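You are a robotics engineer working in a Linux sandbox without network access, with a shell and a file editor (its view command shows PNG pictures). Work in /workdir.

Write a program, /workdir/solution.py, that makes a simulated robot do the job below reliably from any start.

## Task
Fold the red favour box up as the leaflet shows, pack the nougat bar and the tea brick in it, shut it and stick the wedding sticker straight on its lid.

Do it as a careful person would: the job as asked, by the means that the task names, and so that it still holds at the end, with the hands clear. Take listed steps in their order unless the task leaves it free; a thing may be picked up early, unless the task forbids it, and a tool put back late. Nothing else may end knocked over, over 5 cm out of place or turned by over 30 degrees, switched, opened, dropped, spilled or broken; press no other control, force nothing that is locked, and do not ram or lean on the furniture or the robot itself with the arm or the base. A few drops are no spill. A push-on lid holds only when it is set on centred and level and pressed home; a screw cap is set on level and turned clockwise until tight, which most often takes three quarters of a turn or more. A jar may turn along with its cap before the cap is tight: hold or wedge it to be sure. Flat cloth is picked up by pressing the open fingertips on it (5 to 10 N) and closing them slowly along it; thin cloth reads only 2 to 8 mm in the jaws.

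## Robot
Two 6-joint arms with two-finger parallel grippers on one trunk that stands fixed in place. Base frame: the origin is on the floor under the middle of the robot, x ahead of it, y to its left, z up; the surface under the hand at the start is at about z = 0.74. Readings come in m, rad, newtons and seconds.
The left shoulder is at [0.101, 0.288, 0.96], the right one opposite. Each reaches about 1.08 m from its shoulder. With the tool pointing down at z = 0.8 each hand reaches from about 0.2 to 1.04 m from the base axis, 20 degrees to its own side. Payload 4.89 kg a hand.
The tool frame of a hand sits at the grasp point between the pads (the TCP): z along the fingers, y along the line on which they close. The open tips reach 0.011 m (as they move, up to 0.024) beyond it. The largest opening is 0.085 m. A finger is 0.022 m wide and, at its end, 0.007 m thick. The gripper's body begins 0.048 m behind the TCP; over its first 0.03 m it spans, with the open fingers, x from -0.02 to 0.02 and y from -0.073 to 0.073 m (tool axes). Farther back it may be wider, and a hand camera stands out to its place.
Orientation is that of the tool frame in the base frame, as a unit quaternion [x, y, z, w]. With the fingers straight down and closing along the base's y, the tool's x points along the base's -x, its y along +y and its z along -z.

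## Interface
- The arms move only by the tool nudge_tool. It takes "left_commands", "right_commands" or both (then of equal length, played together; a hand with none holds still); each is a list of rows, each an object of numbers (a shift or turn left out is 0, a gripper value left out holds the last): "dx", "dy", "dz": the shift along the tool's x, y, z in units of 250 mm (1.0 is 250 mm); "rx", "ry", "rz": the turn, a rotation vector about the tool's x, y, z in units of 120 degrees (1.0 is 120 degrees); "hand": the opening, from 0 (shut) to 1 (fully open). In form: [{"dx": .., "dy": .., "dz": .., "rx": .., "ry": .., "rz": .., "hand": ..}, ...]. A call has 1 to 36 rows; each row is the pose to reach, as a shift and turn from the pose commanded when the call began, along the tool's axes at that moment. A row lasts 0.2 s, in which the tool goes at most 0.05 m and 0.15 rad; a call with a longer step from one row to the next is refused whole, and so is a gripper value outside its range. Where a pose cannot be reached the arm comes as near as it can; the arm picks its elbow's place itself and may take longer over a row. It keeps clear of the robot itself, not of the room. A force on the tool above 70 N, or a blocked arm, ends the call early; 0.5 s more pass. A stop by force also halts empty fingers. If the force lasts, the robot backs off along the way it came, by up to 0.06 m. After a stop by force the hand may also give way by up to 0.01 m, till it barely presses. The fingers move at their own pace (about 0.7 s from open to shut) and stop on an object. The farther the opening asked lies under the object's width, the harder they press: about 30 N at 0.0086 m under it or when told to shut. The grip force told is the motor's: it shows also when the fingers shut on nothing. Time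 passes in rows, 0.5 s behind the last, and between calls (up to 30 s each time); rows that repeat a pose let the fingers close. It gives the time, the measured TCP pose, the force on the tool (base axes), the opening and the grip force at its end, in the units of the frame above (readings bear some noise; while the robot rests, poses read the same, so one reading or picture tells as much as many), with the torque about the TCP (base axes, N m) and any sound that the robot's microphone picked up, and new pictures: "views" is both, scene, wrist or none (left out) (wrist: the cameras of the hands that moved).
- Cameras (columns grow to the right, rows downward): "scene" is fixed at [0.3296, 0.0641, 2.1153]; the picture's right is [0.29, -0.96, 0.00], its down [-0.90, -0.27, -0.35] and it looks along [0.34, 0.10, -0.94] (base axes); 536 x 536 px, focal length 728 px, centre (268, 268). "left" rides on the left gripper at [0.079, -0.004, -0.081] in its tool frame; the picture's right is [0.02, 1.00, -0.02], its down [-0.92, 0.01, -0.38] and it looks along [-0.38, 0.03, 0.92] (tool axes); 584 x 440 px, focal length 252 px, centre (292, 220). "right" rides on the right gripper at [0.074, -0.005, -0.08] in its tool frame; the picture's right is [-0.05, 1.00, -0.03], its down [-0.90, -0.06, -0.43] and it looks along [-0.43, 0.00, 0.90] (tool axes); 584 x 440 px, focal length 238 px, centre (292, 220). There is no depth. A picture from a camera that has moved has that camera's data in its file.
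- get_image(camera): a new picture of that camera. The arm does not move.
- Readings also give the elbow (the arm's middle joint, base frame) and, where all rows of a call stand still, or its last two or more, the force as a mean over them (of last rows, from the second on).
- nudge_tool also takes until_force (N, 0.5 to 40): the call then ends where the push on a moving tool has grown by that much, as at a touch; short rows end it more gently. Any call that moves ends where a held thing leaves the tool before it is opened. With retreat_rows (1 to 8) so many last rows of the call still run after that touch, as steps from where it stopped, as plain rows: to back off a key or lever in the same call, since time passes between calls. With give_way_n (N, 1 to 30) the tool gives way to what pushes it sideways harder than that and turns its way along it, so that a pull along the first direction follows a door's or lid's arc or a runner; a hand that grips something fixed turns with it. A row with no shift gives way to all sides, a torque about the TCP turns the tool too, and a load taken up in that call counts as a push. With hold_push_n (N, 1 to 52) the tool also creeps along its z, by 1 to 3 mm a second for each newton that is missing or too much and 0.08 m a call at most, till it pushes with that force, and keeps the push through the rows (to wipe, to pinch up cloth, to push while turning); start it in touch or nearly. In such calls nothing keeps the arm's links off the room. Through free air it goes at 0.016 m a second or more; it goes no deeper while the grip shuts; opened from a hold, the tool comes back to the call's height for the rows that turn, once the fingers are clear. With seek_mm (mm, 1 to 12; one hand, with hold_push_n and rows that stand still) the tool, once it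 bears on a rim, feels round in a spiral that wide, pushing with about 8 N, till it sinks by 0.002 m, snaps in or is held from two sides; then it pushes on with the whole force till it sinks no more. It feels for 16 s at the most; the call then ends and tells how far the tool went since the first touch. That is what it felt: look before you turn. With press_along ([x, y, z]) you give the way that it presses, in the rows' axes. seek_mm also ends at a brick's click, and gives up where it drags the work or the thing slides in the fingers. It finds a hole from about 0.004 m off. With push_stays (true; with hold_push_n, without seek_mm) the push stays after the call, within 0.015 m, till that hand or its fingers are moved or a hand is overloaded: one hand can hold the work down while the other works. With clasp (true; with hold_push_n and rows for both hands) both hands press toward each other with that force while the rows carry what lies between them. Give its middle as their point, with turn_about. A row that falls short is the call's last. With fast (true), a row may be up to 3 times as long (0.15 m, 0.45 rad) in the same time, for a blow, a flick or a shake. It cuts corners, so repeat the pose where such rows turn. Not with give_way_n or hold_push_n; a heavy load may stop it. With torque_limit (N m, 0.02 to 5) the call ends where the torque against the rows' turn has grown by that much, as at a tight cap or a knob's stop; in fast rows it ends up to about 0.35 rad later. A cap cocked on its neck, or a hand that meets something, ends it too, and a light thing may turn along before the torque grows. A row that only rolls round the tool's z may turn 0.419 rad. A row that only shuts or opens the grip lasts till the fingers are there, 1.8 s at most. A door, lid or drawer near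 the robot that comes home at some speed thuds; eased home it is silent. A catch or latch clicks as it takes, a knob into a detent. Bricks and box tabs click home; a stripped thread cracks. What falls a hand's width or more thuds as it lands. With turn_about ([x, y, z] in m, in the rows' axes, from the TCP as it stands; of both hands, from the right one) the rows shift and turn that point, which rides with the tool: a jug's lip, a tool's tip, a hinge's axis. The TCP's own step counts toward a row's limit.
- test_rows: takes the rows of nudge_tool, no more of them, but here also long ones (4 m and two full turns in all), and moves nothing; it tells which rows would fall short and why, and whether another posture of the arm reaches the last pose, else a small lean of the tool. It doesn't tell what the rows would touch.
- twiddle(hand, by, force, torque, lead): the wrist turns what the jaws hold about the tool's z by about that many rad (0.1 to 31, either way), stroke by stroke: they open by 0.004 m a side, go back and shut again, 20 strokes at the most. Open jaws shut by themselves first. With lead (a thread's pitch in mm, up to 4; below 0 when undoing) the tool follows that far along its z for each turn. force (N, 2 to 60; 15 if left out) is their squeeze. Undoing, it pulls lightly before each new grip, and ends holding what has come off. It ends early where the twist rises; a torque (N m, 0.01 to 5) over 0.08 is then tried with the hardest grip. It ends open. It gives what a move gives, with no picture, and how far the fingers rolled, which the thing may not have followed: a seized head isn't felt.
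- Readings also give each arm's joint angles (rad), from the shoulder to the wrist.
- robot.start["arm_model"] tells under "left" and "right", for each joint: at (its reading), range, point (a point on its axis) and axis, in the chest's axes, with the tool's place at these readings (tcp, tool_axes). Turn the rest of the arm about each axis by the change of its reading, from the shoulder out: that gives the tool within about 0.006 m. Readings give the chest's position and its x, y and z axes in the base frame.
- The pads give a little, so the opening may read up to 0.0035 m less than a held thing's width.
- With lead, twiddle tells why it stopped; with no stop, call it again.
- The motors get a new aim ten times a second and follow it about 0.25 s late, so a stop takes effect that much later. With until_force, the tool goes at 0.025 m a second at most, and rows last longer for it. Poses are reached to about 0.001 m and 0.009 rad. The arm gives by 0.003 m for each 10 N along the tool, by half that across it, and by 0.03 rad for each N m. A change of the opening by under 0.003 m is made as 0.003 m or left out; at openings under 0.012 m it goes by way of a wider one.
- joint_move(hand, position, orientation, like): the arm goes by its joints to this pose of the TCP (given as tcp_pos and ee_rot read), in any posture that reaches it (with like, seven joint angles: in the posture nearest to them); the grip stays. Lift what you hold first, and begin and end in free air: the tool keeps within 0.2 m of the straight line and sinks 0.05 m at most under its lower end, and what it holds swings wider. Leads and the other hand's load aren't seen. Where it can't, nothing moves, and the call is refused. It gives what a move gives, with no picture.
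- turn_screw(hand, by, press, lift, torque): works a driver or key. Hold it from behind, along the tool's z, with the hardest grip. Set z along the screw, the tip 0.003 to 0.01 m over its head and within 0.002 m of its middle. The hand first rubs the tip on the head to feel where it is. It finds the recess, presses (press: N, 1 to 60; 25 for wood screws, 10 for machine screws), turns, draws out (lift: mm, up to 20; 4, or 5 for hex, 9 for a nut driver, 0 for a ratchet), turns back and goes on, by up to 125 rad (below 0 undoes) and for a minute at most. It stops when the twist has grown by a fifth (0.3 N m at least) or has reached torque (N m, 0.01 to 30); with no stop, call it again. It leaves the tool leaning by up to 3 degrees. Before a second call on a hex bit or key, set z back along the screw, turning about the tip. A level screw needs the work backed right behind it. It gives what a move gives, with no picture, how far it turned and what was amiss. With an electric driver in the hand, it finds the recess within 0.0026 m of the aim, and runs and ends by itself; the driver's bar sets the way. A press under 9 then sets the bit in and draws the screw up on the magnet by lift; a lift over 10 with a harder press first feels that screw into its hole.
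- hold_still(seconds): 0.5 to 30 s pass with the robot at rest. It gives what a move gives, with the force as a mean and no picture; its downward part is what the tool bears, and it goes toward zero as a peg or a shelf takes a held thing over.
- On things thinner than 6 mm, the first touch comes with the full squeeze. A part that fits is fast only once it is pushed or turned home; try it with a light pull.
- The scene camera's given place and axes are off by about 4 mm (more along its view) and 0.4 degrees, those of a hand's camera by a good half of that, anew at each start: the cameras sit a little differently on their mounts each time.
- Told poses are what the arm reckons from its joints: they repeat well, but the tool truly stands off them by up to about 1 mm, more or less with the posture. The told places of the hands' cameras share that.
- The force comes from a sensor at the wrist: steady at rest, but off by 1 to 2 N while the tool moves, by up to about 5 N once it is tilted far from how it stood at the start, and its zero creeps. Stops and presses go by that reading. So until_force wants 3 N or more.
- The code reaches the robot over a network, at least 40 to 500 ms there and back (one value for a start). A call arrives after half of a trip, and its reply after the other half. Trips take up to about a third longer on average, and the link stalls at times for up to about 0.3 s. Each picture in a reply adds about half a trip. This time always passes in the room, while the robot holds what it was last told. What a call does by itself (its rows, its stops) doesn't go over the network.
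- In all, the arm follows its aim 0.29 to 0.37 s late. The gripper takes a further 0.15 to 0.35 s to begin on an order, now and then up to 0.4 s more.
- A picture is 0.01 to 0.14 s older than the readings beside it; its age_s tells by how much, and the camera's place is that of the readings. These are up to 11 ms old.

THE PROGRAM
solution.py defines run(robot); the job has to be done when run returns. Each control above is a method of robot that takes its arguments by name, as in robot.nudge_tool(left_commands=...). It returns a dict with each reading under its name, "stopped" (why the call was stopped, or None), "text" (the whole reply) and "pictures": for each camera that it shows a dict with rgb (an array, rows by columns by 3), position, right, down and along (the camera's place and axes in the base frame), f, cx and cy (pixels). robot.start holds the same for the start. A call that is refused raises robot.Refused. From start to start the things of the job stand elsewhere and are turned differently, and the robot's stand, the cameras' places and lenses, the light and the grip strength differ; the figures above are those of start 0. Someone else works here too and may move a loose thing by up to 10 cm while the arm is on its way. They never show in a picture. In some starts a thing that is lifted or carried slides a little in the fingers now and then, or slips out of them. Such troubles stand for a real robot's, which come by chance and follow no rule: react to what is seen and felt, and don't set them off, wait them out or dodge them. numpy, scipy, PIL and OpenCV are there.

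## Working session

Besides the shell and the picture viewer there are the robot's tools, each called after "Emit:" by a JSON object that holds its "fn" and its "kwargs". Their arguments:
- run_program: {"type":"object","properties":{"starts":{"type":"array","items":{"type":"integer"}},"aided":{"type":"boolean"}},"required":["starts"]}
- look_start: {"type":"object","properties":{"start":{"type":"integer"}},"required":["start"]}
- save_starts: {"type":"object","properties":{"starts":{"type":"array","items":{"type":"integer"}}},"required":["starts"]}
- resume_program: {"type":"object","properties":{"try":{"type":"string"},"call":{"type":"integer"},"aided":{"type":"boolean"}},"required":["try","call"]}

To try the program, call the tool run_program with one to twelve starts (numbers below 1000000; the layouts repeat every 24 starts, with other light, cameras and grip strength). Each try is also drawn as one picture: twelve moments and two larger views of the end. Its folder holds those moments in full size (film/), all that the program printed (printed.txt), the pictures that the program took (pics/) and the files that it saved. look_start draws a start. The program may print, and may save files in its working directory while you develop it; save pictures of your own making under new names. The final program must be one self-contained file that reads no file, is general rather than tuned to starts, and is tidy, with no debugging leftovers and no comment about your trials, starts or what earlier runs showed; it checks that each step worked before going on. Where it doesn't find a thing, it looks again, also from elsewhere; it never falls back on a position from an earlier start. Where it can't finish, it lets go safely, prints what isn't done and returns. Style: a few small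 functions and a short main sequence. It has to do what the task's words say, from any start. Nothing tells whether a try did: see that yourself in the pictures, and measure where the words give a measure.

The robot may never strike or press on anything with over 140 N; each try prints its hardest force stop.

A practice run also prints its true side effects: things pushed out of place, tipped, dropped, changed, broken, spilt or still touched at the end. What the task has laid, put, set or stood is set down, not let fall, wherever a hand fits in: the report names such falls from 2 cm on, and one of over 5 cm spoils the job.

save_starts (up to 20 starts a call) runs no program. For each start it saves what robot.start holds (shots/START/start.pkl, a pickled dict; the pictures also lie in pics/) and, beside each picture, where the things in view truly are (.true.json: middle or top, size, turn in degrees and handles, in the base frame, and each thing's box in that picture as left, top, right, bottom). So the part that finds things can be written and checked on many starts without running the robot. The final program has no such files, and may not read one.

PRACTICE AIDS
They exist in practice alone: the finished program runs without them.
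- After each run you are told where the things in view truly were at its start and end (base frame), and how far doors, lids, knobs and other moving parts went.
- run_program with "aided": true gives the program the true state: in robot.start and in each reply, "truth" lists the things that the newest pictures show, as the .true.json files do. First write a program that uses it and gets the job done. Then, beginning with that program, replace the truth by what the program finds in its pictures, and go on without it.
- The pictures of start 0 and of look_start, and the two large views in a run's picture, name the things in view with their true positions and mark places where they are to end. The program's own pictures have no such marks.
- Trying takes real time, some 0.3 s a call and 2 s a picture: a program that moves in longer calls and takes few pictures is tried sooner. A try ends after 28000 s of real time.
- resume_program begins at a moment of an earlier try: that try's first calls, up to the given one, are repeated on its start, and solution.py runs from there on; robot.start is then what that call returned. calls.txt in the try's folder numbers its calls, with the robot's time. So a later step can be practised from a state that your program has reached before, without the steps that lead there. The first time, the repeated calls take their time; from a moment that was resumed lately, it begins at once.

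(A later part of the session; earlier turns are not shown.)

```bash
cd /workdir && cat src/e_pack.py
```

```text
def round_the_lid(job, bar, height):
    """The way between the left end of the box and a bar."""
    box = job.box
    (x, y, _), clear = box.local(bar.origin), box.L / 2 + 125
    return [((-35, clear, height),), ((min(x, 170), max(y, clear), height),)]


def drag(hand, frame, depth, to, axes=None):
    """Comes down on a bar's top and draws it along."""
    if hand.touch(frame, -depth * Z):
        hand.push(frame, -Z, 5, *[STILL] * 3, push_stays=True)
        hand.push(frame, -Z, 5, ((*to[:2], hand.tip(frame)[2]), axes), STILL, step=3)
    hand.shift(frame, 15 * Z)


def way_out(job, bar, others):
    """The shift that brings the bar to where the hand can stand upright over it; nil if it lies well."""
    box, hand = job.box, job.hand[LEFT]
    carton = Block(box.world(35 * X), box.yaw, (box.W + 75, box.L, 1))

    def cost(shift):
        halfway, moved = (Frame(bar.origin + part * shift, bar.yaw) for part in (.5, 1))
        return (crowding(halfway, [carton, *others], [(-75, 75, 26)]) + crowding(moved, [carton], [(-45, 45, 80)])
                + crowding(moved, [carton, *others], [(-75, 75, 26), (-30, 30, 55)]) * 2
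                + max(20 - hand.slack(moved, Z, tool()), 0) / 2 + max(45 - job.edge.local(moved.origin)[0], 0)
                + np.linalg.norm(shift) / 20 + 10 * shift.any())

    return min((rot(Z, turn) @ X * far for far in span(0, 260, 20) for turn in span(0, 345, 15)), key=cost)


def pick_bar(job, bar, *others):
    """Takes the bar across its middle; not if it has been moved, or has first to be drawn nearer."""
    hand, shift = job.hand[LEFT], way_out(job, bar, others)
    if shift.any():
        nearer = np.clip(-140 - hand.slack(bar, Z, tool()), 0, 55) * unit(bar.local(hand.shoulder))[0]
        top = bar.world([nearer, 0, bar.size[2] / 2])
        hand.move(WORLD, (top + 70 * Z, tool(job.box.yaw - 90), 0), (top + 15 * Z,))
        drag(hand, WORLD, 24, top + shift)
        return False
    hand.move(bar, (80 * Z, tool(), 85), (50 * Z,), STILL)
    bar = job.bar_near(bar)
    if not bar:
        return False
    hand.move(bar, ((bar.size[2] / 2 + 15) * Z, tool(), bar.size[1] + 18))
    if hand.touch(bar, -27 * Z, 5):
        return False
    hand.move(bar, (None, None, bar.size[1] - 4), *[STILL] * 5)
    hand.shift(bar, 32 * Z, step=10)
    return holds_bar(hand)


def holds_bar(hand):
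    return hand.width > hand.gap + 1.3


def keep_hold(job):
    """Looks at the box; if it has moved, the right hand bears on its rim anew."""
    before = Frame(job.box.origin, job.box.yaw)
    job.look()
    if not job.box.near(before, 6, 3):
        leave_box(job, RIGHT)
        hold_rim(job, RIGHT, 15)


def packing_lean(x):
    """How far the wrist leans toward the lid so that the knuckles pass the front wall."""
    return np.clip(-x - 5.5, 0, 11)


def lower_bar(job, aim):
    """Lowers the bar as far as the hand fits in; if it catches on the other bar, again a little farther in front."""
    box, hand = job.box, job.hand[LEFT]
    height = hand.tip(box)[2] - 12
    for x in (aim, aim - 2.5, aim - 5):
        hand.move(box, ((x, 0, height), tool(-90, packing_lean(x))), step=10)
        hand.touch(box, -height * Z, 7)
        job.rep('down', 'l', [1])
        if hand.tip(box)[2] < CARD + BAR[2] + 3 + packing_lean(x) / 3:
            return
        height = hand.tip(box)[2] + 5


def set_bar_down(job, x):
    """Carries the bar low to the box's end and over its wall, and lets go of it inside."""
    box, hand = job.box, job.hand[LEFT]
    near, far = round_the_lid(job, Frame(hand.tip(WORLD)), hand.tip(box)[2])
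    high, lean = hand.tip(box)[2] + box.H - 10, packing_lean(x)
    hand.move(box, far, (*near, tool(-90)), step=20)
    keep_hold(job)
    hand.move(box, ((-30, box.L / 2 + 100, high),), ((-30, 0, high), tool(-90, lean)), step=20)
    job.rep('over', 'l', [1])
    if holds_bar(hand):
        lower_bar(job, x)
        x, y, height = hand.tip(box)
        hand.move(box, ((x, y, height + 1), None, hand.width + 7), *[STILL] * 4)
        hand.move(box, ((x + 20 * sin(packing_lean(x)), y, max(50, height)),), ((-25, 0, high),), step=10)


def look_into_box(job):
    job.hand[LEFT].move(job.box, ((-25, -15, job.box.H + 25), tool(-90, 0, 15), 0), STILL, STILL)
    return job.packed_bars()


def slide_bar(job, middle, x):
    """Draws a packed bar to this place across the box, and to the middle along it."""
    box, hand = job.box, job.hand[LEFT]
    place = middle - 10 * X
    hand.move(box, ((min(place[0], 0), place[1], box.H + 15), tool(-90, -place[0] / 2)))
    hand.move(box, (place + 22 * Z,), step=5, until_force=5)
    drag(hand, box, 30, (x - 10, 0), tool(-90, 5 - x / 2))
    hand.move(box, ((-20, 0, box.H + 20),), step=15)


def pack(job):
    """The first bar is laid in the middle and slid to the back wall; the second is laid in front of it."""
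    box, hand, packed = job.box, job.hand[LEFT], []
    job.look()
    hold_rim(job, RIGHT, 15)
    for _ in range(20):
        astray = [place for place in packed if abs(place[1]) > max(box.L / 2 - 87, 3)]
        if len(packed) == 1 and packed[0][0] < box.W / 2 - 27:
            slide_bar(job, packed[0], box.W / 2 - 12)
        elif astray:
            slide_bar(job, astray[0], astray[0][0])
        elif len(packed) < 2:
            stand_by(job, LEFT)
            job.park([LEFT])
            keep_hold(job)
            bars = job.loose_bars(2 - len(packed))
            hand.move(box, *round_the_lid(job, bars[0], 125))
            if not pick_bar(job, *bars):
                let_go(hand, box, 125)
                hand.move(box, *round_the_lid(job, Frame(hand.tip(WORLD)), 125)[::-1])
                continue
            set_bar_down(job, min(packed[0][0] - 43, box.W / 2 - 68) if packed else 0)
        else:
            stand_by(job, LEFT)
            return leave_box(job, RIGHT)
        packed = look_into_box(job)
    raise Trouble('the bars are not both in the box')


def peel_sticker(job):
    """Pinches the end that overhangs the feeder and peels the rest off upward."""
    box, hand = job.box, job.hand[RIGHT]
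    for _ in range(5):
        hand.move(box, ((-150, -230, 150), tool(0, -25), 85))
        sticker = job.sticker()
        hand.move(sticker, ((-50, 0, 70), tool(45, -25)), ((-10, 0, 50), tool(90, -25)), STILL)
        sticker = job.sticker_near(sticker)
        if not sticker:
            continue
        hand.move(sticker, ((-55, 0, 16), tool(90, -58), 30))
        if hand.move(sticker, ((-50, 0, 7),), ((-25, 0, 7),), step=5, until_force=6):
            hand.move(sticker, ((-60, 0, 7),), ((-60, 0, 70),), step=10)
            continue
        hand.move(sticker, (None, None, 0), *[STILL] * 6)
        job.rep('pinched', 'r', [-1])
        hand.move(sticker, ((-17, 0, 22), tool(90, -52)), ((-10, 0, 41),), step=2, turn=3)
        hand.move(sticker, ((-15, 0, 75),), step=5)
        job.rep('peeled', 'r', [-1])
        hand.move(box, ((-60, -box.L / 2 - 70, box.H + 86), tool(90, -60)), step=15)
        job.rep('borne', 'rs', [-1])
        if not job.on_feeder(sticker):
            return
    raise Trouble('the sticker does not come off its feeder')


def aim_sticker(job):
    """Brings the sticker over the spot of the lid that the leaflet shows, and gives that spot."""
    box, hand = job.box, job.hand[RIGHT]
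    for _ in range(4):
        job.look()
        before, aside = Frame(box.origin, box.yaw), hand.tip(WORLD)
        spot = Frame(box.world([0, -20, box.H + 1]), box.yaw)
        hand.move(spot, ((-15, 0, 85), tool(90, -66)), step=15)
        job.look()
        job.rep('aloft', 'rsl', [-1])
        if box.near(before, 5, 2):
            return spot
        hand.move(WORLD, (aside,), step=15)
    raise Trouble('the box does not lie still')


def lay_sticker(job, spot):
    """Sets the sticker's far edge on the lid and lays it down; the other hand keeps it there."""
    hand, other = job.hand[RIGHT], job.hand[LEFT]
    hand.move(spot, ((-11, 0, 55),), *[((38 - 62.5 * cos(a), 0, 62.5 * sin(a)),) for a in span(38, 9, 4)], step=5)
    other.move(spot, ((28, 40, 50), tool(-90, 0, 15), 0))
    bear_on(other, spot, 28 * X, None, 0, 12)
    hand.move(spot, (hand.tip(spot) + [2, 0, 4], None, 12), STILL, STILL, STILL)
    hand.shift(spot, -33 * X, step=1.5)
    hand.shift(spot, [-20, -120, 90])
    other.shift(spot, 15 * Z)


def stick_on(job):
    """Puts the sticker on the lid and presses it on all over."""
    box, hand = job.box, job.hand[LEFT]
    peel_sticker(job)
    spot = aim_sticker(job)
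    lay_sticker(job, spot)
    for x in (28, 9, -9, -28):
        for y in (-15, 15):
            hand.move(spot, ((x, y, 8), tool(-90)), ((x, y, 2),))
            hand.push(spot, -Z, 12, *[STILL] * 8)
            hand.shift(spot, 12 * Z)
    hand.move(spot, ((0, -45, 50), tool(-90), 85), STILL, STILL)
    job.look('lid')
    sticker = job.stuck_sticker(spot)
    check(sticker, 'the sticker is not on the lid')
    check(abs(sticker.yaw - box.yaw) < 5, 'the sticker is not straight')
```

```bash
cd /workdir && cat src/c_sight.py
```

```text
RED = .55
BAR, BAR_ON_EDGE, STICKER, FEEDER = (140, 42, 20), (140, 20, 42), (76, 60, .4), (118, 120, 75)


class View:
    """A picture with its camera's place. The error of that place (a turn and a shift) is learnt from the blank."""

    def __init__(self, picture, error, hands=()):
        rgb = picture['rgb'].astype(np.float32)
        self.place, self.axes = np.array(picture['position']) * 1000, np.array([picture[k] for k in ('right', 'down', 'along')])
        self.f, self.centre, self.error = picture['f'], np.array([picture['cx'], picture['cy']]) - .5, error
        self.logs = np.log(rgb + 8)
        r, g, b = self.logs.transpose(2, 0, 1)
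        self.colour = np.dstack([r - g, b - g, g / 4])
        self.redness, self.paint, self.light = r - g, rgb[..., 0] - 1.2 * rgb[..., 1], rgb[..., 1]
        self.tint = np.maximum(np.log((rgb[..., 0] + 1) / (rgb[..., 1] + 1)), -.2)
        self.lit, self.hidden = np.clip(rgb.max(2) / 20 - .5, 0, 1), np.zeros(g.shape, np.uint8)
        for part in (part for hand in hands for part in hand.parts()):
            part = part[self.depth(part) > 12]
            if len(part) > 2:
                cv2.fillConvexPoly(self.hidden, cv2.convexHull(np.int32(self.pixels(part))), 1)
        self.red = np.float32((self.redness > RED) - .5) * (1 - self.hidden)

    def depth(self, points):
        return (points - self.place) @ self.axes[2]

    def pixels(self, points):
        a, b, c = np.radians(self.error[:3])
        seen = (points - self.place) @ (self.axes.T @ [[1, c, -b], [-c, 1, a], [b, -a, 1]]) + self.error[3:]
        return self.centre + self.f * seen[..., :2] / np.maximum(seen[..., 2:], 1)

    def rays(self, pixels):
        return (pixels - self.centre) / self.f @ self.axes[:2] + self.axes[2]

    def point(self, pixel, height):
        """The point at this height that shows at this pixel."""
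        aim = np.array(pixel, float)
        for _ in range(3):
            ray = self.rays(aim)
            point = self.place + ray * (height - self.place[2]) / ray[2]
            aim += pixel - self.pixels(point)
        return point

    def from_above(self, image, frame, half, cell):
        """The image laid on the frame's plane: rows along x, columns along y."""
        x, y = np.meshgrid(*[np.arange(-(h // cell), h // cell + 1) * cell for h in half], indexing='ij')
        return sample(image, self.pixels(frame.world(np.dstack([x, y, 0 * x]))))

    def shown(self, shape):
        """The shape's faces that are turned to the camera: index of the first corner, corners, normal, colour."""
        first, axes = 0, shape.axes
        for corners, normal, painted in shape.faces():
            corners, normal = shape.origin + corners @ axes.T, axes @ normal
            if (corners[0] - self.place) @ normal < 0 and self.depth(corners).min() > 12:
                yield first, corners, normal, painted
            first += len(corners)

    def silhouette(self, shape, margin=0):
        covered = np.pad(0 * self.red, margin)
        for corners, _, _ in shape.faces():
            ring = round_about(shape.world(corners))
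            if (self.depth(ring) > 12).any():
                cv2.fillPoly(covered, [np.int32(self.pixels(ring[self.depth(ring) > 12]) + margin + .5)], 1)
        return covered

    def edges(self, shape, step=5):
        """Points at which the shape's colour should end: two corners, the share between them, the way out."""
        faces, ends, shares, outs, at = list(self.shown(shape)), [], [], [], []
        for first, corners, _, _ in (face for face in faces if face[3]):
            ring = self.pixels(corners)
            turn = np.sign(cv2.contourArea(np.float32(ring), True))
            for i, j in zip(range(len(ring)), np.roll(range(len(ring)), -1)):
                run = ring[j] - ring[i]
                count = int(min(np.linalg.norm(corners[j] - corners[i]) / step, np.linalg.norm(run) / 2))
                for share in (np.arange(count) + .5) / max(count, 1):
                    ends.append((first + i, first + j))
                    shares.append(share)
                    at.append(ring[i] + share * run)
                    outs.append(turn * unit([run[1], -run[0]]))
        ends, shares, outs, at = np.int32(ends).reshape(-1, 2), np.array(shares), np.reshape(outs, (-1, 2)), np.reshape(at, (-1, 2))
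        if not len(at):
            return ends, shares, outs
        probes = np.stack([at - 1.5 * outs, at + 1.5 * outs])
        rays, nearest, colour = self.rays(probes), np.full(probes.shape[:2], np.inf), np.zeros(probes.shape[:2], bool)
        for _, corners, normal, painted in faces:
            depth = (corners[0] - self.place) @ normal / np.minimum(rays @ normal, -1e-9)
            hit = inside(probes, self.pixels(corners)) & (depth < nearest)
            nearest[hit], colour[hit] = depth[hit], painted
        keep = colour[0] & ~colour[1] & (sample(1 - self.hidden, probes, cv2.BORDER_CONSTANT) > 0).all(0)
        return ends[keep], shares[keep], outs[keep]

    def profiles(self, image, at, outs, reach):
        """The image across each edge point, from inside to outside, in half pixels."""
        across = at[:, None] + outs[:, None] * np.arange(-reach, reach + .25, .5)[:, None]
        return sum(sample(image, across + k * outs[:, None, ::-1] * [1, -1]) for k in (-1.5, 0, 1.5)) / 3


def sample(image, pixels, border=cv2.BORDER_REPLICATE):
    return cv2.remap(image, np.float32(pixels), None, cv2.INTER_LINEAR, borderMode=border)


def inside(points, ring):
    (x, y), a, b = np.moveaxis(points[..., None, :], -1, 0), ring.T, np.roll(ring, 1, 0).T
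    crossing = ((a[1] > y) != (b[1] > y)) & (x < a[0] + (y - a[1]) * (b[0] - a[0]) / (b[1] - a[1] + 1e-9))
    return crossing.sum(-1) % 2 == 1


def red_edge(profile):
    """How sharp the step out of red card is along a profile, and how surely it is one."""
    paint, redness = profile('paint'), profile('redness')
    return paint[:, 2:-6] - paint[:, 6:-2], np.clip((redness[:, :-8] - redness[:, 8:] - .1) / .3, 0, 1)


def white_edge(profile):
    light = profile('light')
    return light[:, 2:-6] - light[:, 6:-2], np.clip(np.log((light[:, :-8] + 8) / (light[:, 8:] + 8)) / .4 - .5, 0, 1)


def corners_of(shape):
    return shape.world(np.concatenate([face[0] for face in shape.faces()]))


def along_edges(corners, ends, shares):
    return corners[ends[:, 0]] + (corners[ends[:, 1]] - corners[ends[:, 0]]) * shares[:, None]


def measure(view, shape, corners, kind, within):
    """Seeks each edge of the shape within so many mm; gives the points, where they show, and how surely."""
    ends, shares, outs = view.edges(shape)
    if not len(ends):
        return ends, shares, outs, shares, shares
    points = along_edges(corners, ends, shares)
    at, reach = view.pixels(points), np.clip(within * view.f / view.depth(points), 1.5, 40)
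    most = np.ceil(reach.max())
    sharp, sure = kind(lambda name: view.profiles(getattr(view, name), at, outs, most + 2))
    offsets = np.arange(-most, most + .25, .5)
    strength = np.maximum(sharp, 0) * sure
    best = (np.sqrt(strength) * np.maximum(1 - (offsets / (reach[:, None] + .5)) ** 4, 0)).argmax(1)
    weights = strength ** 2 * (abs(offsets - offsets[best, None]) <= 1) + 1e-9
    found = (at * outs).sum(1) + (weights * offsets).sum(1) / weights.sum(1)
    return ends, shares, outs, found, sure[np.arange(len(best)), best]


def support(views, shape, kind, within=1.5):
    """How many of the shape's edge points show where they should, and how many should show."""
    corners = corners_of(shape)
    sure = np.concatenate([measure(view, shape, corners, kind, within)[4] for view in views])
    return sure.sum(), len(sure)


def fit(views, shape, kind, unknowns, ranges=(12, 7, 4, 2.5)):
    """Moves the unknowns, each (holder, key, spread), till the shape's edges lie on those in the pictures."""
    def misses(corners):
        return np.concatenate([found - (view.pixels(along_edges(corners, ends, shares)) * outs).sum(1)
                               for view, (ends, shares, outs, found, _) in zip(views, seen)])

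    spreads, moved = np.array([spread for _, _, spread in unknowns], float), np.zeros(len(unknowns))
    for within in ranges:
        corners = corners_of(shape)
        seen = [measure(view, shape, corners, kind, within) for view in views]
        miss, sure, slopes = misses(corners), np.concatenate([s[4] for s in seen]), []
        for holder, key, _ in unknowns:
            holder[key] += .01
            slopes.append((miss - misses(corners_of(shape))) / .01)
            holder[key] -= .01
        slopes, step = np.array(slopes), 0 * moved
        for scale in np.geomspace(within, .7, 10):
            weighted = slopes * sure / (1 + ((miss - step @ slopes) / scale) ** 2) ** 2 / 6
            step = np.linalg.solve(weighted @ slopes.T + np.diag(spreads ** -2), weighted @ miss - moved / spreads ** 2)
        moved += step
        for (holder, key, _), change in zip(unknowns, step):
            holder[key] += change


def placing(shape, spread=10):
    return [(shape.origin, 0, spread), (shape.origin, 1, spread), (vars(shape), 'yaw', spread / 2)]


def seek_box(view, box):
    """A copy of the box, put where its shape covers the most red."""
    def match(yaw):
        shape = view.silhouette(box.placed(box.origin, yaw), 100)
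        x, y, w, h = cv2.boundingRect(np.uint8(shape))
        _, most, _, where = cv2.minMaxLoc(cv2.matchTemplate(np.pad(view.red, 100), shape[y:y + h, x:x + w], cv2.TM_CCORR))
        return most, yaw, np.subtract(where, (x, y))

    _, yaw, shift = max(map(match, box.yaw + np.arange(-40, 41, 5)))
    return box.placed(view.point(view.pixels(box.origin) + shift, box.origin[2]), yaw)


def settle(views, box, flaps, swings):
    """Fits the box's place and flaps to the views, and tells how well they then agree."""
    def agreement(folds=()):
        box.folds.update(folds)
        seen, due = support(views, box, red_edge)
        return seen - .3 * due + sum((view.red * view.silhouette(box)).sum() for view in views) / 40

    def folds(spread):
        return [(box.folds, flap, spread if flap in flaps else 3) for flap in box.folds]

    if len(swings):
        fit(views, box, red_edge, placing(box, 6) + folds(.01), (10, 5))
        first, expected = flaps[0], box.folds[flaps[0]]
        box.folds[first] = expected + max(swings, key=lambda swing: agreement({first: expected + swing}) - abs(swing) / 20)
    fit(views, box, red_edge, placing(box, 6) + folds(10), (5, 4, 2.5) if len(swings) else (12, 7, 4, 2.5))
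    return agreement()


def find_blank(view, table):
    box = Box((750, 0, table), 0, (190, 113, 63))
    count, _, stats, middles = cv2.connectedComponentsWithStats(np.uint8(cv2.blur(view.redness, (5, 5)) > RED))
    if count < 2:
        return None
    largest = 1 + stats[1:, cv2.CC_STAT_AREA].argmax()
    middle, best = view.point(middles[largest], table), (0,)
    shape = np.zeros((151, 151), np.float32)
    for corners, _, _ in box.faces():
        cv2.fillPoly(shape, [np.int32(corners[:, 1::-1] / 4 + 75.5)], 1)
    for yaw in range(-90, 90, 3):
        frame = Frame(middle, yaw)
        red = np.float32(view.from_above(view.redness, frame, (460, 460), 4) > RED)
        _, most, _, (column, row) = cv2.minMaxLoc(cv2.matchTemplate(red, shape, cv2.TM_CCORR) / shape.sum())
        best = max(best, (most, yaw, frame.world([4 * row - 160, 4 * column - 160, 0])))
    if best[0] < .7:
        return None
    _, box.yaw, box.origin = best
    fit([view], box, red_edge, placing(box) + [(vars(box), key, 8) for key in 'LWH'], (20, 12, 7, 4))
    return box


def find_table_edge(view, box):
    """A frame on the table's front edge, x into the table: the longest straight line at which its tint ends."""
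    def step(yaw):
        frame = Frame(box.origin, yaw)
        colour = view.from_above(view.colour, frame, (300, 420), 2)[:135]
        inner, outer = colour[4:], colour[:-4]
        sharp = np.minimum(np.linalg.norm(inner - outer, axis=2), .2) * (inner[..., 2] > outer[..., 2])
        steps = (sharp * np.exp(-np.linalg.norm(inner[..., :2] - tint, axis=2) / .4) * (outer[..., 0] < RED)).mean(1)
        steps = np.convolve(steps, [1, 2, 1], 'same')
        return steps.max(), yaw, frame.world((2 * steps.argmax() - 296) * X)

    ground = view.from_above(view.colour, Frame(box.world(150 * X), box.yaw), (150, 330), 6)
    tint = np.median(ground[ground[..., 0] < RED], axis=0)[:2]
    _, yaw, place = max(map(step, span(-45, 45, .5)))
    return Frame(place, yaw)


def bare_table(colour):
    """Marks the large smooth patches of the table's tint in a picture taken from above."""
    colour = cv2.GaussianBlur(colour, (0, 0), 1)
    smooth = np.linalg.norm(cv2.morphologyEx(colour, cv2.MORPH_GRADIENT, np.ones((3, 3))), axis=2) < .06
    tint = np.median(colour[smooth & (colour[..., 2] >= np.median(colour[smooth, 2]))], axis=0)
    plain = smooth & (np.linalg.norm((colour - tint)[..., :2], axis=2) < .13)
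    plain = cv2.morphologyEx(np.uint8(plain), cv2.MORPH_OPEN, np.ones((5, 5)))
    _, labels, stats, _ = cv2.connectedComponentsWithStats(plain, connectivity=4)
    return np.float32((stats[:, cv2.CC_STAT_AREA] > 150)[labels] & plain)


def bar_likeness(colour, long, wide):
    """How much each cell looks like the middle of a bar that lies along the columns, with bare table round it."""
    def cells(mask, margin):
        return cv2.boxFilter(mask, -1, (2 * (wide + margin) + 1, 2 * (long + margin) + 1), normalize=False)

    table, redness = bare_table(colour), cv2.blur(colour[..., 0], (3, 3))
    bare, ground = np.maximum(table, redness > .7), np.maximum(table, redness > RED)
    free = (cells(ground, 8) - cells(ground, 5)) / (12 * (long + wide + 14))
    colour = np.dstack([colour, .15 * cv2.dilate(bare, np.ones((3, 3)))])
    side, end, whole = (cv2.blur(colour, window) for window in ((3, long), (2 * wide - 1, 3), (2 * wide - 1, long)))
    steps, fits = [], cells(bare, -1) < .4 * long * wide
    for a in (1, -1):
        inner = np.roll(whole, a * long // 2, 0)
        fits &= (inner[..., 0] < .7) & (inner[..., 2] > 1)
        steps.append(np.linalg.norm(np.roll(end, a * (long - 2), 0) - np.roll(end, a * (long + 3), 0), axis=2))
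        for b in (1, -1):
            rim, outer = (np.roll(side, (a * long // 2, b * k), (0, 1)) for k in (wide - 2, wide + 3))
            steps.append(np.minimum(np.linalg.norm(rim - outer, axis=2), np.linalg.norm(inner - outer, axis=2)))
    return np.sqrt(np.min(steps, 0) * np.mean(steps, 0)) * fits * free ** 2


def seek_bars(view, middle, half, cell=3):
    """The bars about this point of the ground, the plainest first."""
    found = []
    for size, odds in ((BAR, 1), (BAR_ON_EDGE, .6)):
        for yaw in range(-150, 30, 5):
            frame = Frame(middle + size[2] * Z, yaw)
            score = odds * bar_likeness(view.from_above(view.colour, frame, (half, half), cell), *[round(k / 2 / cell) for k in size[:2]])
            while score.max() > .115:
                _, most, _, (column, row) = cv2.minMaxLoc(score)
                place = frame.world([cell * (row - half // cell), cell * (column - half // cell), -size[2] / 2])
                found.append((most, Block(place, yaw, size)))
                cv2.circle(score, (column, row), 12, 0, -1)
    bars = []
    for _, bar in sorted(found, key=lambda entry: -entry[0]):
        if all((abs(other.local(bar.origin))[:2] > (90, 35)).any() for other in bars):
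            bars.append(bar)
    return bars


def seek_sticker(view, middle, half):
    """The bright sticker on the dark top of its feeder, about this point of the table: (score, sticker)."""
    pattern = np.full((57, 53), .6, np.float32)
    pattern[13:52, 6:47], pattern[5:30, 16:37] = 0, 1

    def match(yaw):
        frame = Frame(middle + FEEDER[2] * Z, yaw)
        light = np.log(np.maximum(view.from_above(view.light, frame, (half, half), 3), 70))
        _, most, _, (column, row) = cv2.minMaxLoc(cv2.matchTemplate(light, pattern, cv2.TM_CCOEFF_NORMED))
        return most, Block(frame.world([3 * (row + 17 - half // 3), 3 * (column + 26 - half // 3), 0]), yaw, STICKER)

    return max(map(match, range(-90, 90, 5)), key=lambda entry: entry[0])


def seek_patch(view, evidence, pattern, about, half, turn):
    """Where the pattern, a mm to a cell, gathers the most evidence near a frame: (mean evidence, frame)."""
    def match(yaw):
        frame = Frame(about.origin, yaw)
        sums = cv2.matchTemplate(view.from_above(np.float32(evidence), frame, half, 1), np.float32(pattern), cv2.TM_CCORR)
        _, most, _, (column, row) = cv2.minMaxLoc(sums)
        x, y = np.array([row, column]) - np.subtract(sums.shape, 1) / 2
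        return most / pattern.clip(0).sum(), Frame(frame.world([x, y, 0]), yaw)

    return max(map(match, about.yaw + span(-turn, turn, 1.5)), key=lambda entry: entry[0])


def seek_outline(view, block):
    """A copy of the block, put where the outline of its top shows; None if it does not show near its place."""
    long, wide, high = block.size
    pattern = np.pad(np.pad(np.pad(np.zeros((int(long) - 2, int(wide) - 2)), 1, constant_values=1), 6), 1, constant_values=-.7)
    sharp = np.linalg.norm(cv2.morphologyEx(cv2.GaussianBlur(view.logs, (0, 0), .8), cv2.MORPH_GRADIENT, np.ones((3, 3))), axis=2)
    score, top = seek_patch(view, np.tanh(sharp / .4) * (1 - view.hidden), pattern, Frame(block.world(high / 2 * Z), block.yaw),
                            (long / 2 + 80, wide / 2 + 62), 36)
    if score > .25 and top.near(block, 22, 13):
        return Block(top.world(-high / 2 * Z), top.yaw, block.size)


class Job:
    """The robot's hands, and what its cameras have found."""

    def __init__(self, robot):
        self.robot, readings = robot, dict(robot.start)
        self.hand = {side: Hand(robot, side, readings) for side in SIDES}
        self.errors = {camera: np.zeros(6) for camera in ('scene', 'left', 'right')}
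        self.box, self.edge, self.tints = None, None, {}

    def view(self, camera):
        picture = self.robot.get_image(camera=camera)['pictures'][camera]
        return View(picture, self.errors[camera], self.hand.values())

    def outlooks(self, side):
        """The scene as it shows now; then, with that hand elsewhere, the scene and what the hand sees."""
        yield self.view('scene')
        hand, back = self.hand[side], (self.hand[side].tip(WORLD), self.hand[side].axes(WORLD))
        for x, y in ((420, 480), (700, 480), (720, 250)):
            hand.move(WORLD, ((*back[0][:2], 1030),), ((x, side * y, 1030), tool(0, -15), 85), STILL)
            views = self.view('scene'), self.view(hand.name)
            hand.move(WORLD, ((*back[0][:2], 1030), back[1]), back)
            yield from views

    def find(self, what, side, seek):
        for view in self.outlooks(side):
            found = seek(view)
            if found:
                return found
        raise Trouble(f'{what} is not to be seen')

    def park(self, sides=SIDES):
        for side in sides:
            self.hand[side].move(WORLD, ((400, side * 400, 960), tool(), 85))

    def examine(self, box):
        """Gives close views of the blank from both hands, and the table's height as felt through the card."""
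        views = []
        for side, hand in self.hand.items():
            for pose in (((0, side * 130, 150), tool(0, -10)), ((10, side * 90, 90), tool(-90 * side, -15))):
                hand.move(box, pose, STILL, STILL)
                views.append(self.view(hand.name))
            hand.move(box, ((-60, side * 200, 130), tool(0, -5)))
        hand = max(self.hand.values(), key=lambda hand: hand.slack(box, Z, tool()))
        hand.move(box, (70 * Z, tool(), 0), (25 * Z,))
        check(hand.touch(box, -45 * Z, 4), 'the table is not under the hand')
        hand.push(box, -Z, 4, *[STILL] * 4, push_stays=True)
        table = hand.tip(WORLD)[2] - CARD
        hand.move(box, (100 * Z,))
        return views, table

    def survey(self):
        """Finds the blank, and learns its size and the cameras' errors while it lies still."""
        def blank():
            self.park()
            return self.find('the box', LEFT, lambda view: find_blank(view, 740))

        box = blank()
        for _ in range(4):
            views, table = self.examine(box)
            before, box = box, blank()
            if box.near(before, 2, .7):
                break
        scene = self.view('scene')
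        box.origin = scene.point(scene.pixels(box.origin), table)
        cameras = [(error, k, (.4, .4, .4, 4, 4, 8)[k] * (1 if name == 'scene' else .6))
                   for name, error in self.errors.items() for k in range(6)]
        unknowns = placing(box, 30) + [(vars(box), key, 8) for key in 'LWH'] + cameras
        fit([scene, *views], box, red_edge, unknowns, (30, 20, 12, 7, 4, 2.5))
        self.box, self.edge = box, find_table_edge(scene, box)

    def look(self, *flaps, swings=()):
        """Finds how the box now lies and how these flaps stand; the first may be off by any of the swings."""
        views = [self.view(camera) for camera in self.errors]
        boxes = [self.box, seek_box(views[0], self.box)]
        if boxes[1].near(self.box, 6, 6):
            del boxes[1]
        vars(self.box).update(vars(max(boxes, key=lambda box: settle(views, box, flaps, swings))))

    def angle(self, flap, expected, least, most=180):
        self.box.folds[flap] = expected
        self.look(flap, swings=span(least - expected, min(most - expected, 24), 4))
        self.box.folds[flap] = min(self.box.folds[flap], most)
        return self.box.folds[flap]

    def loose_bars(self, count):
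        """So many bars on the table, the pink one first."""
        def lies_free(view, bar):
            covered = view.from_above(np.maximum(view.silhouette(self.box), view.hidden), bar, (60, 15), 3).mean()
            return covered < .6 and 0 < self.edge.local(bar.origin)[0] < 500 and self.box.local(bar.origin)[1] > -60

        def seek(view):
            bars = [bar for bar in seek_bars(view, self.edge.world([250, 200, 0]), 540) if lies_free(view, bar)][:count]
            return len(bars) == count and sorted(bars, key=lambda bar: -view.from_above(view.redness, bar, (50, 9), 3).mean())

        return self.find('a bar', LEFT, seek)

    def bar_near(self, bar):
        """The bar as the left hand sees it from close by; None if it is no longer there."""
        view = self.view('left')
        bar = seek_outline(view, bar)
        if bar:
            tints, lit = (view.from_above(image, bar, (64, 15), 2) for image in (view.tint, view.lit))
            tint = np.median(tints[lit >= np.median(lit)])
            self.tints[tint > .12] = tint
        return bar

    def packed_bars(self):
        """The middles of the tops of the bars that the left hand sees in the box, the hindmost first."""
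        view, box = self.view('left'), self.box
        opening = Block(box.world(box.H * Z), box.yaw, (box.W - 8, box.L - 20, 1))
        weight, middle = view.silhouette(opening) * view.lit * (1 - view.hidden), Frame(box.world((CARD + BAR[2]) * Z), box.yaw - 90)
        found = [seek_patch(view, weight * np.maximum(1 - ((view.tint - tint) / .3) ** 2, -.5), np.ones(BAR[:2]), middle,
                            (box.L / 2 + 6, box.W / 2 + 6), 30) for tint in self.tints.values()]
        return sorted((box.local(top.origin) for score, top in found if score > .1), key=lambda place: -place[0])

    def sticker(self):
        def seek(view):
            score, sticker = seek_sticker(view, self.edge.world([250, -250, 0]), 480)
            return score > .55 and sticker

        return self.find('the sticker', RIGHT, seek)

    def sticker_near(self, sticker):
        """The sticker as the right hand sees it from close by; None if it is no longer there."""
        view = self.view('right')
        sticker = seek_outline(view, sticker)
        if sticker:
            fit([view], sticker, white_edge, placing(sticker, 6), (4, 2, 2))
        return sticker

    def stuck_sticker(self, spot):
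        """The sticker as the left hand sees it on the lid; None if it is not there."""
        view, box = self.view('left'), self.box
        lid = view.silhouette(Block(box.world(box.H * Z), box.yaw, (box.W, box.L, 1))) * view.lit * (1 - view.hidden)
        score, top = seek_patch(view, lid * np.sign(.5 - view.tint), np.ones(STICKER[:2]), spot, (70, 110), 45)
        if score > .1:
            sticker = Block(top.origin, top.yaw, STICKER)
            fit([view], sticker, white_edge, placing(sticker, 6), (4, 2, 2))
            return sticker

    def on_feeder(self, sticker):
        score, seen = seek_sticker(self.view('scene'), sticker.origin - FEEDER[2] * Z, 130)
        return score > .55 and seen.near(sticker, 10, 8)
```

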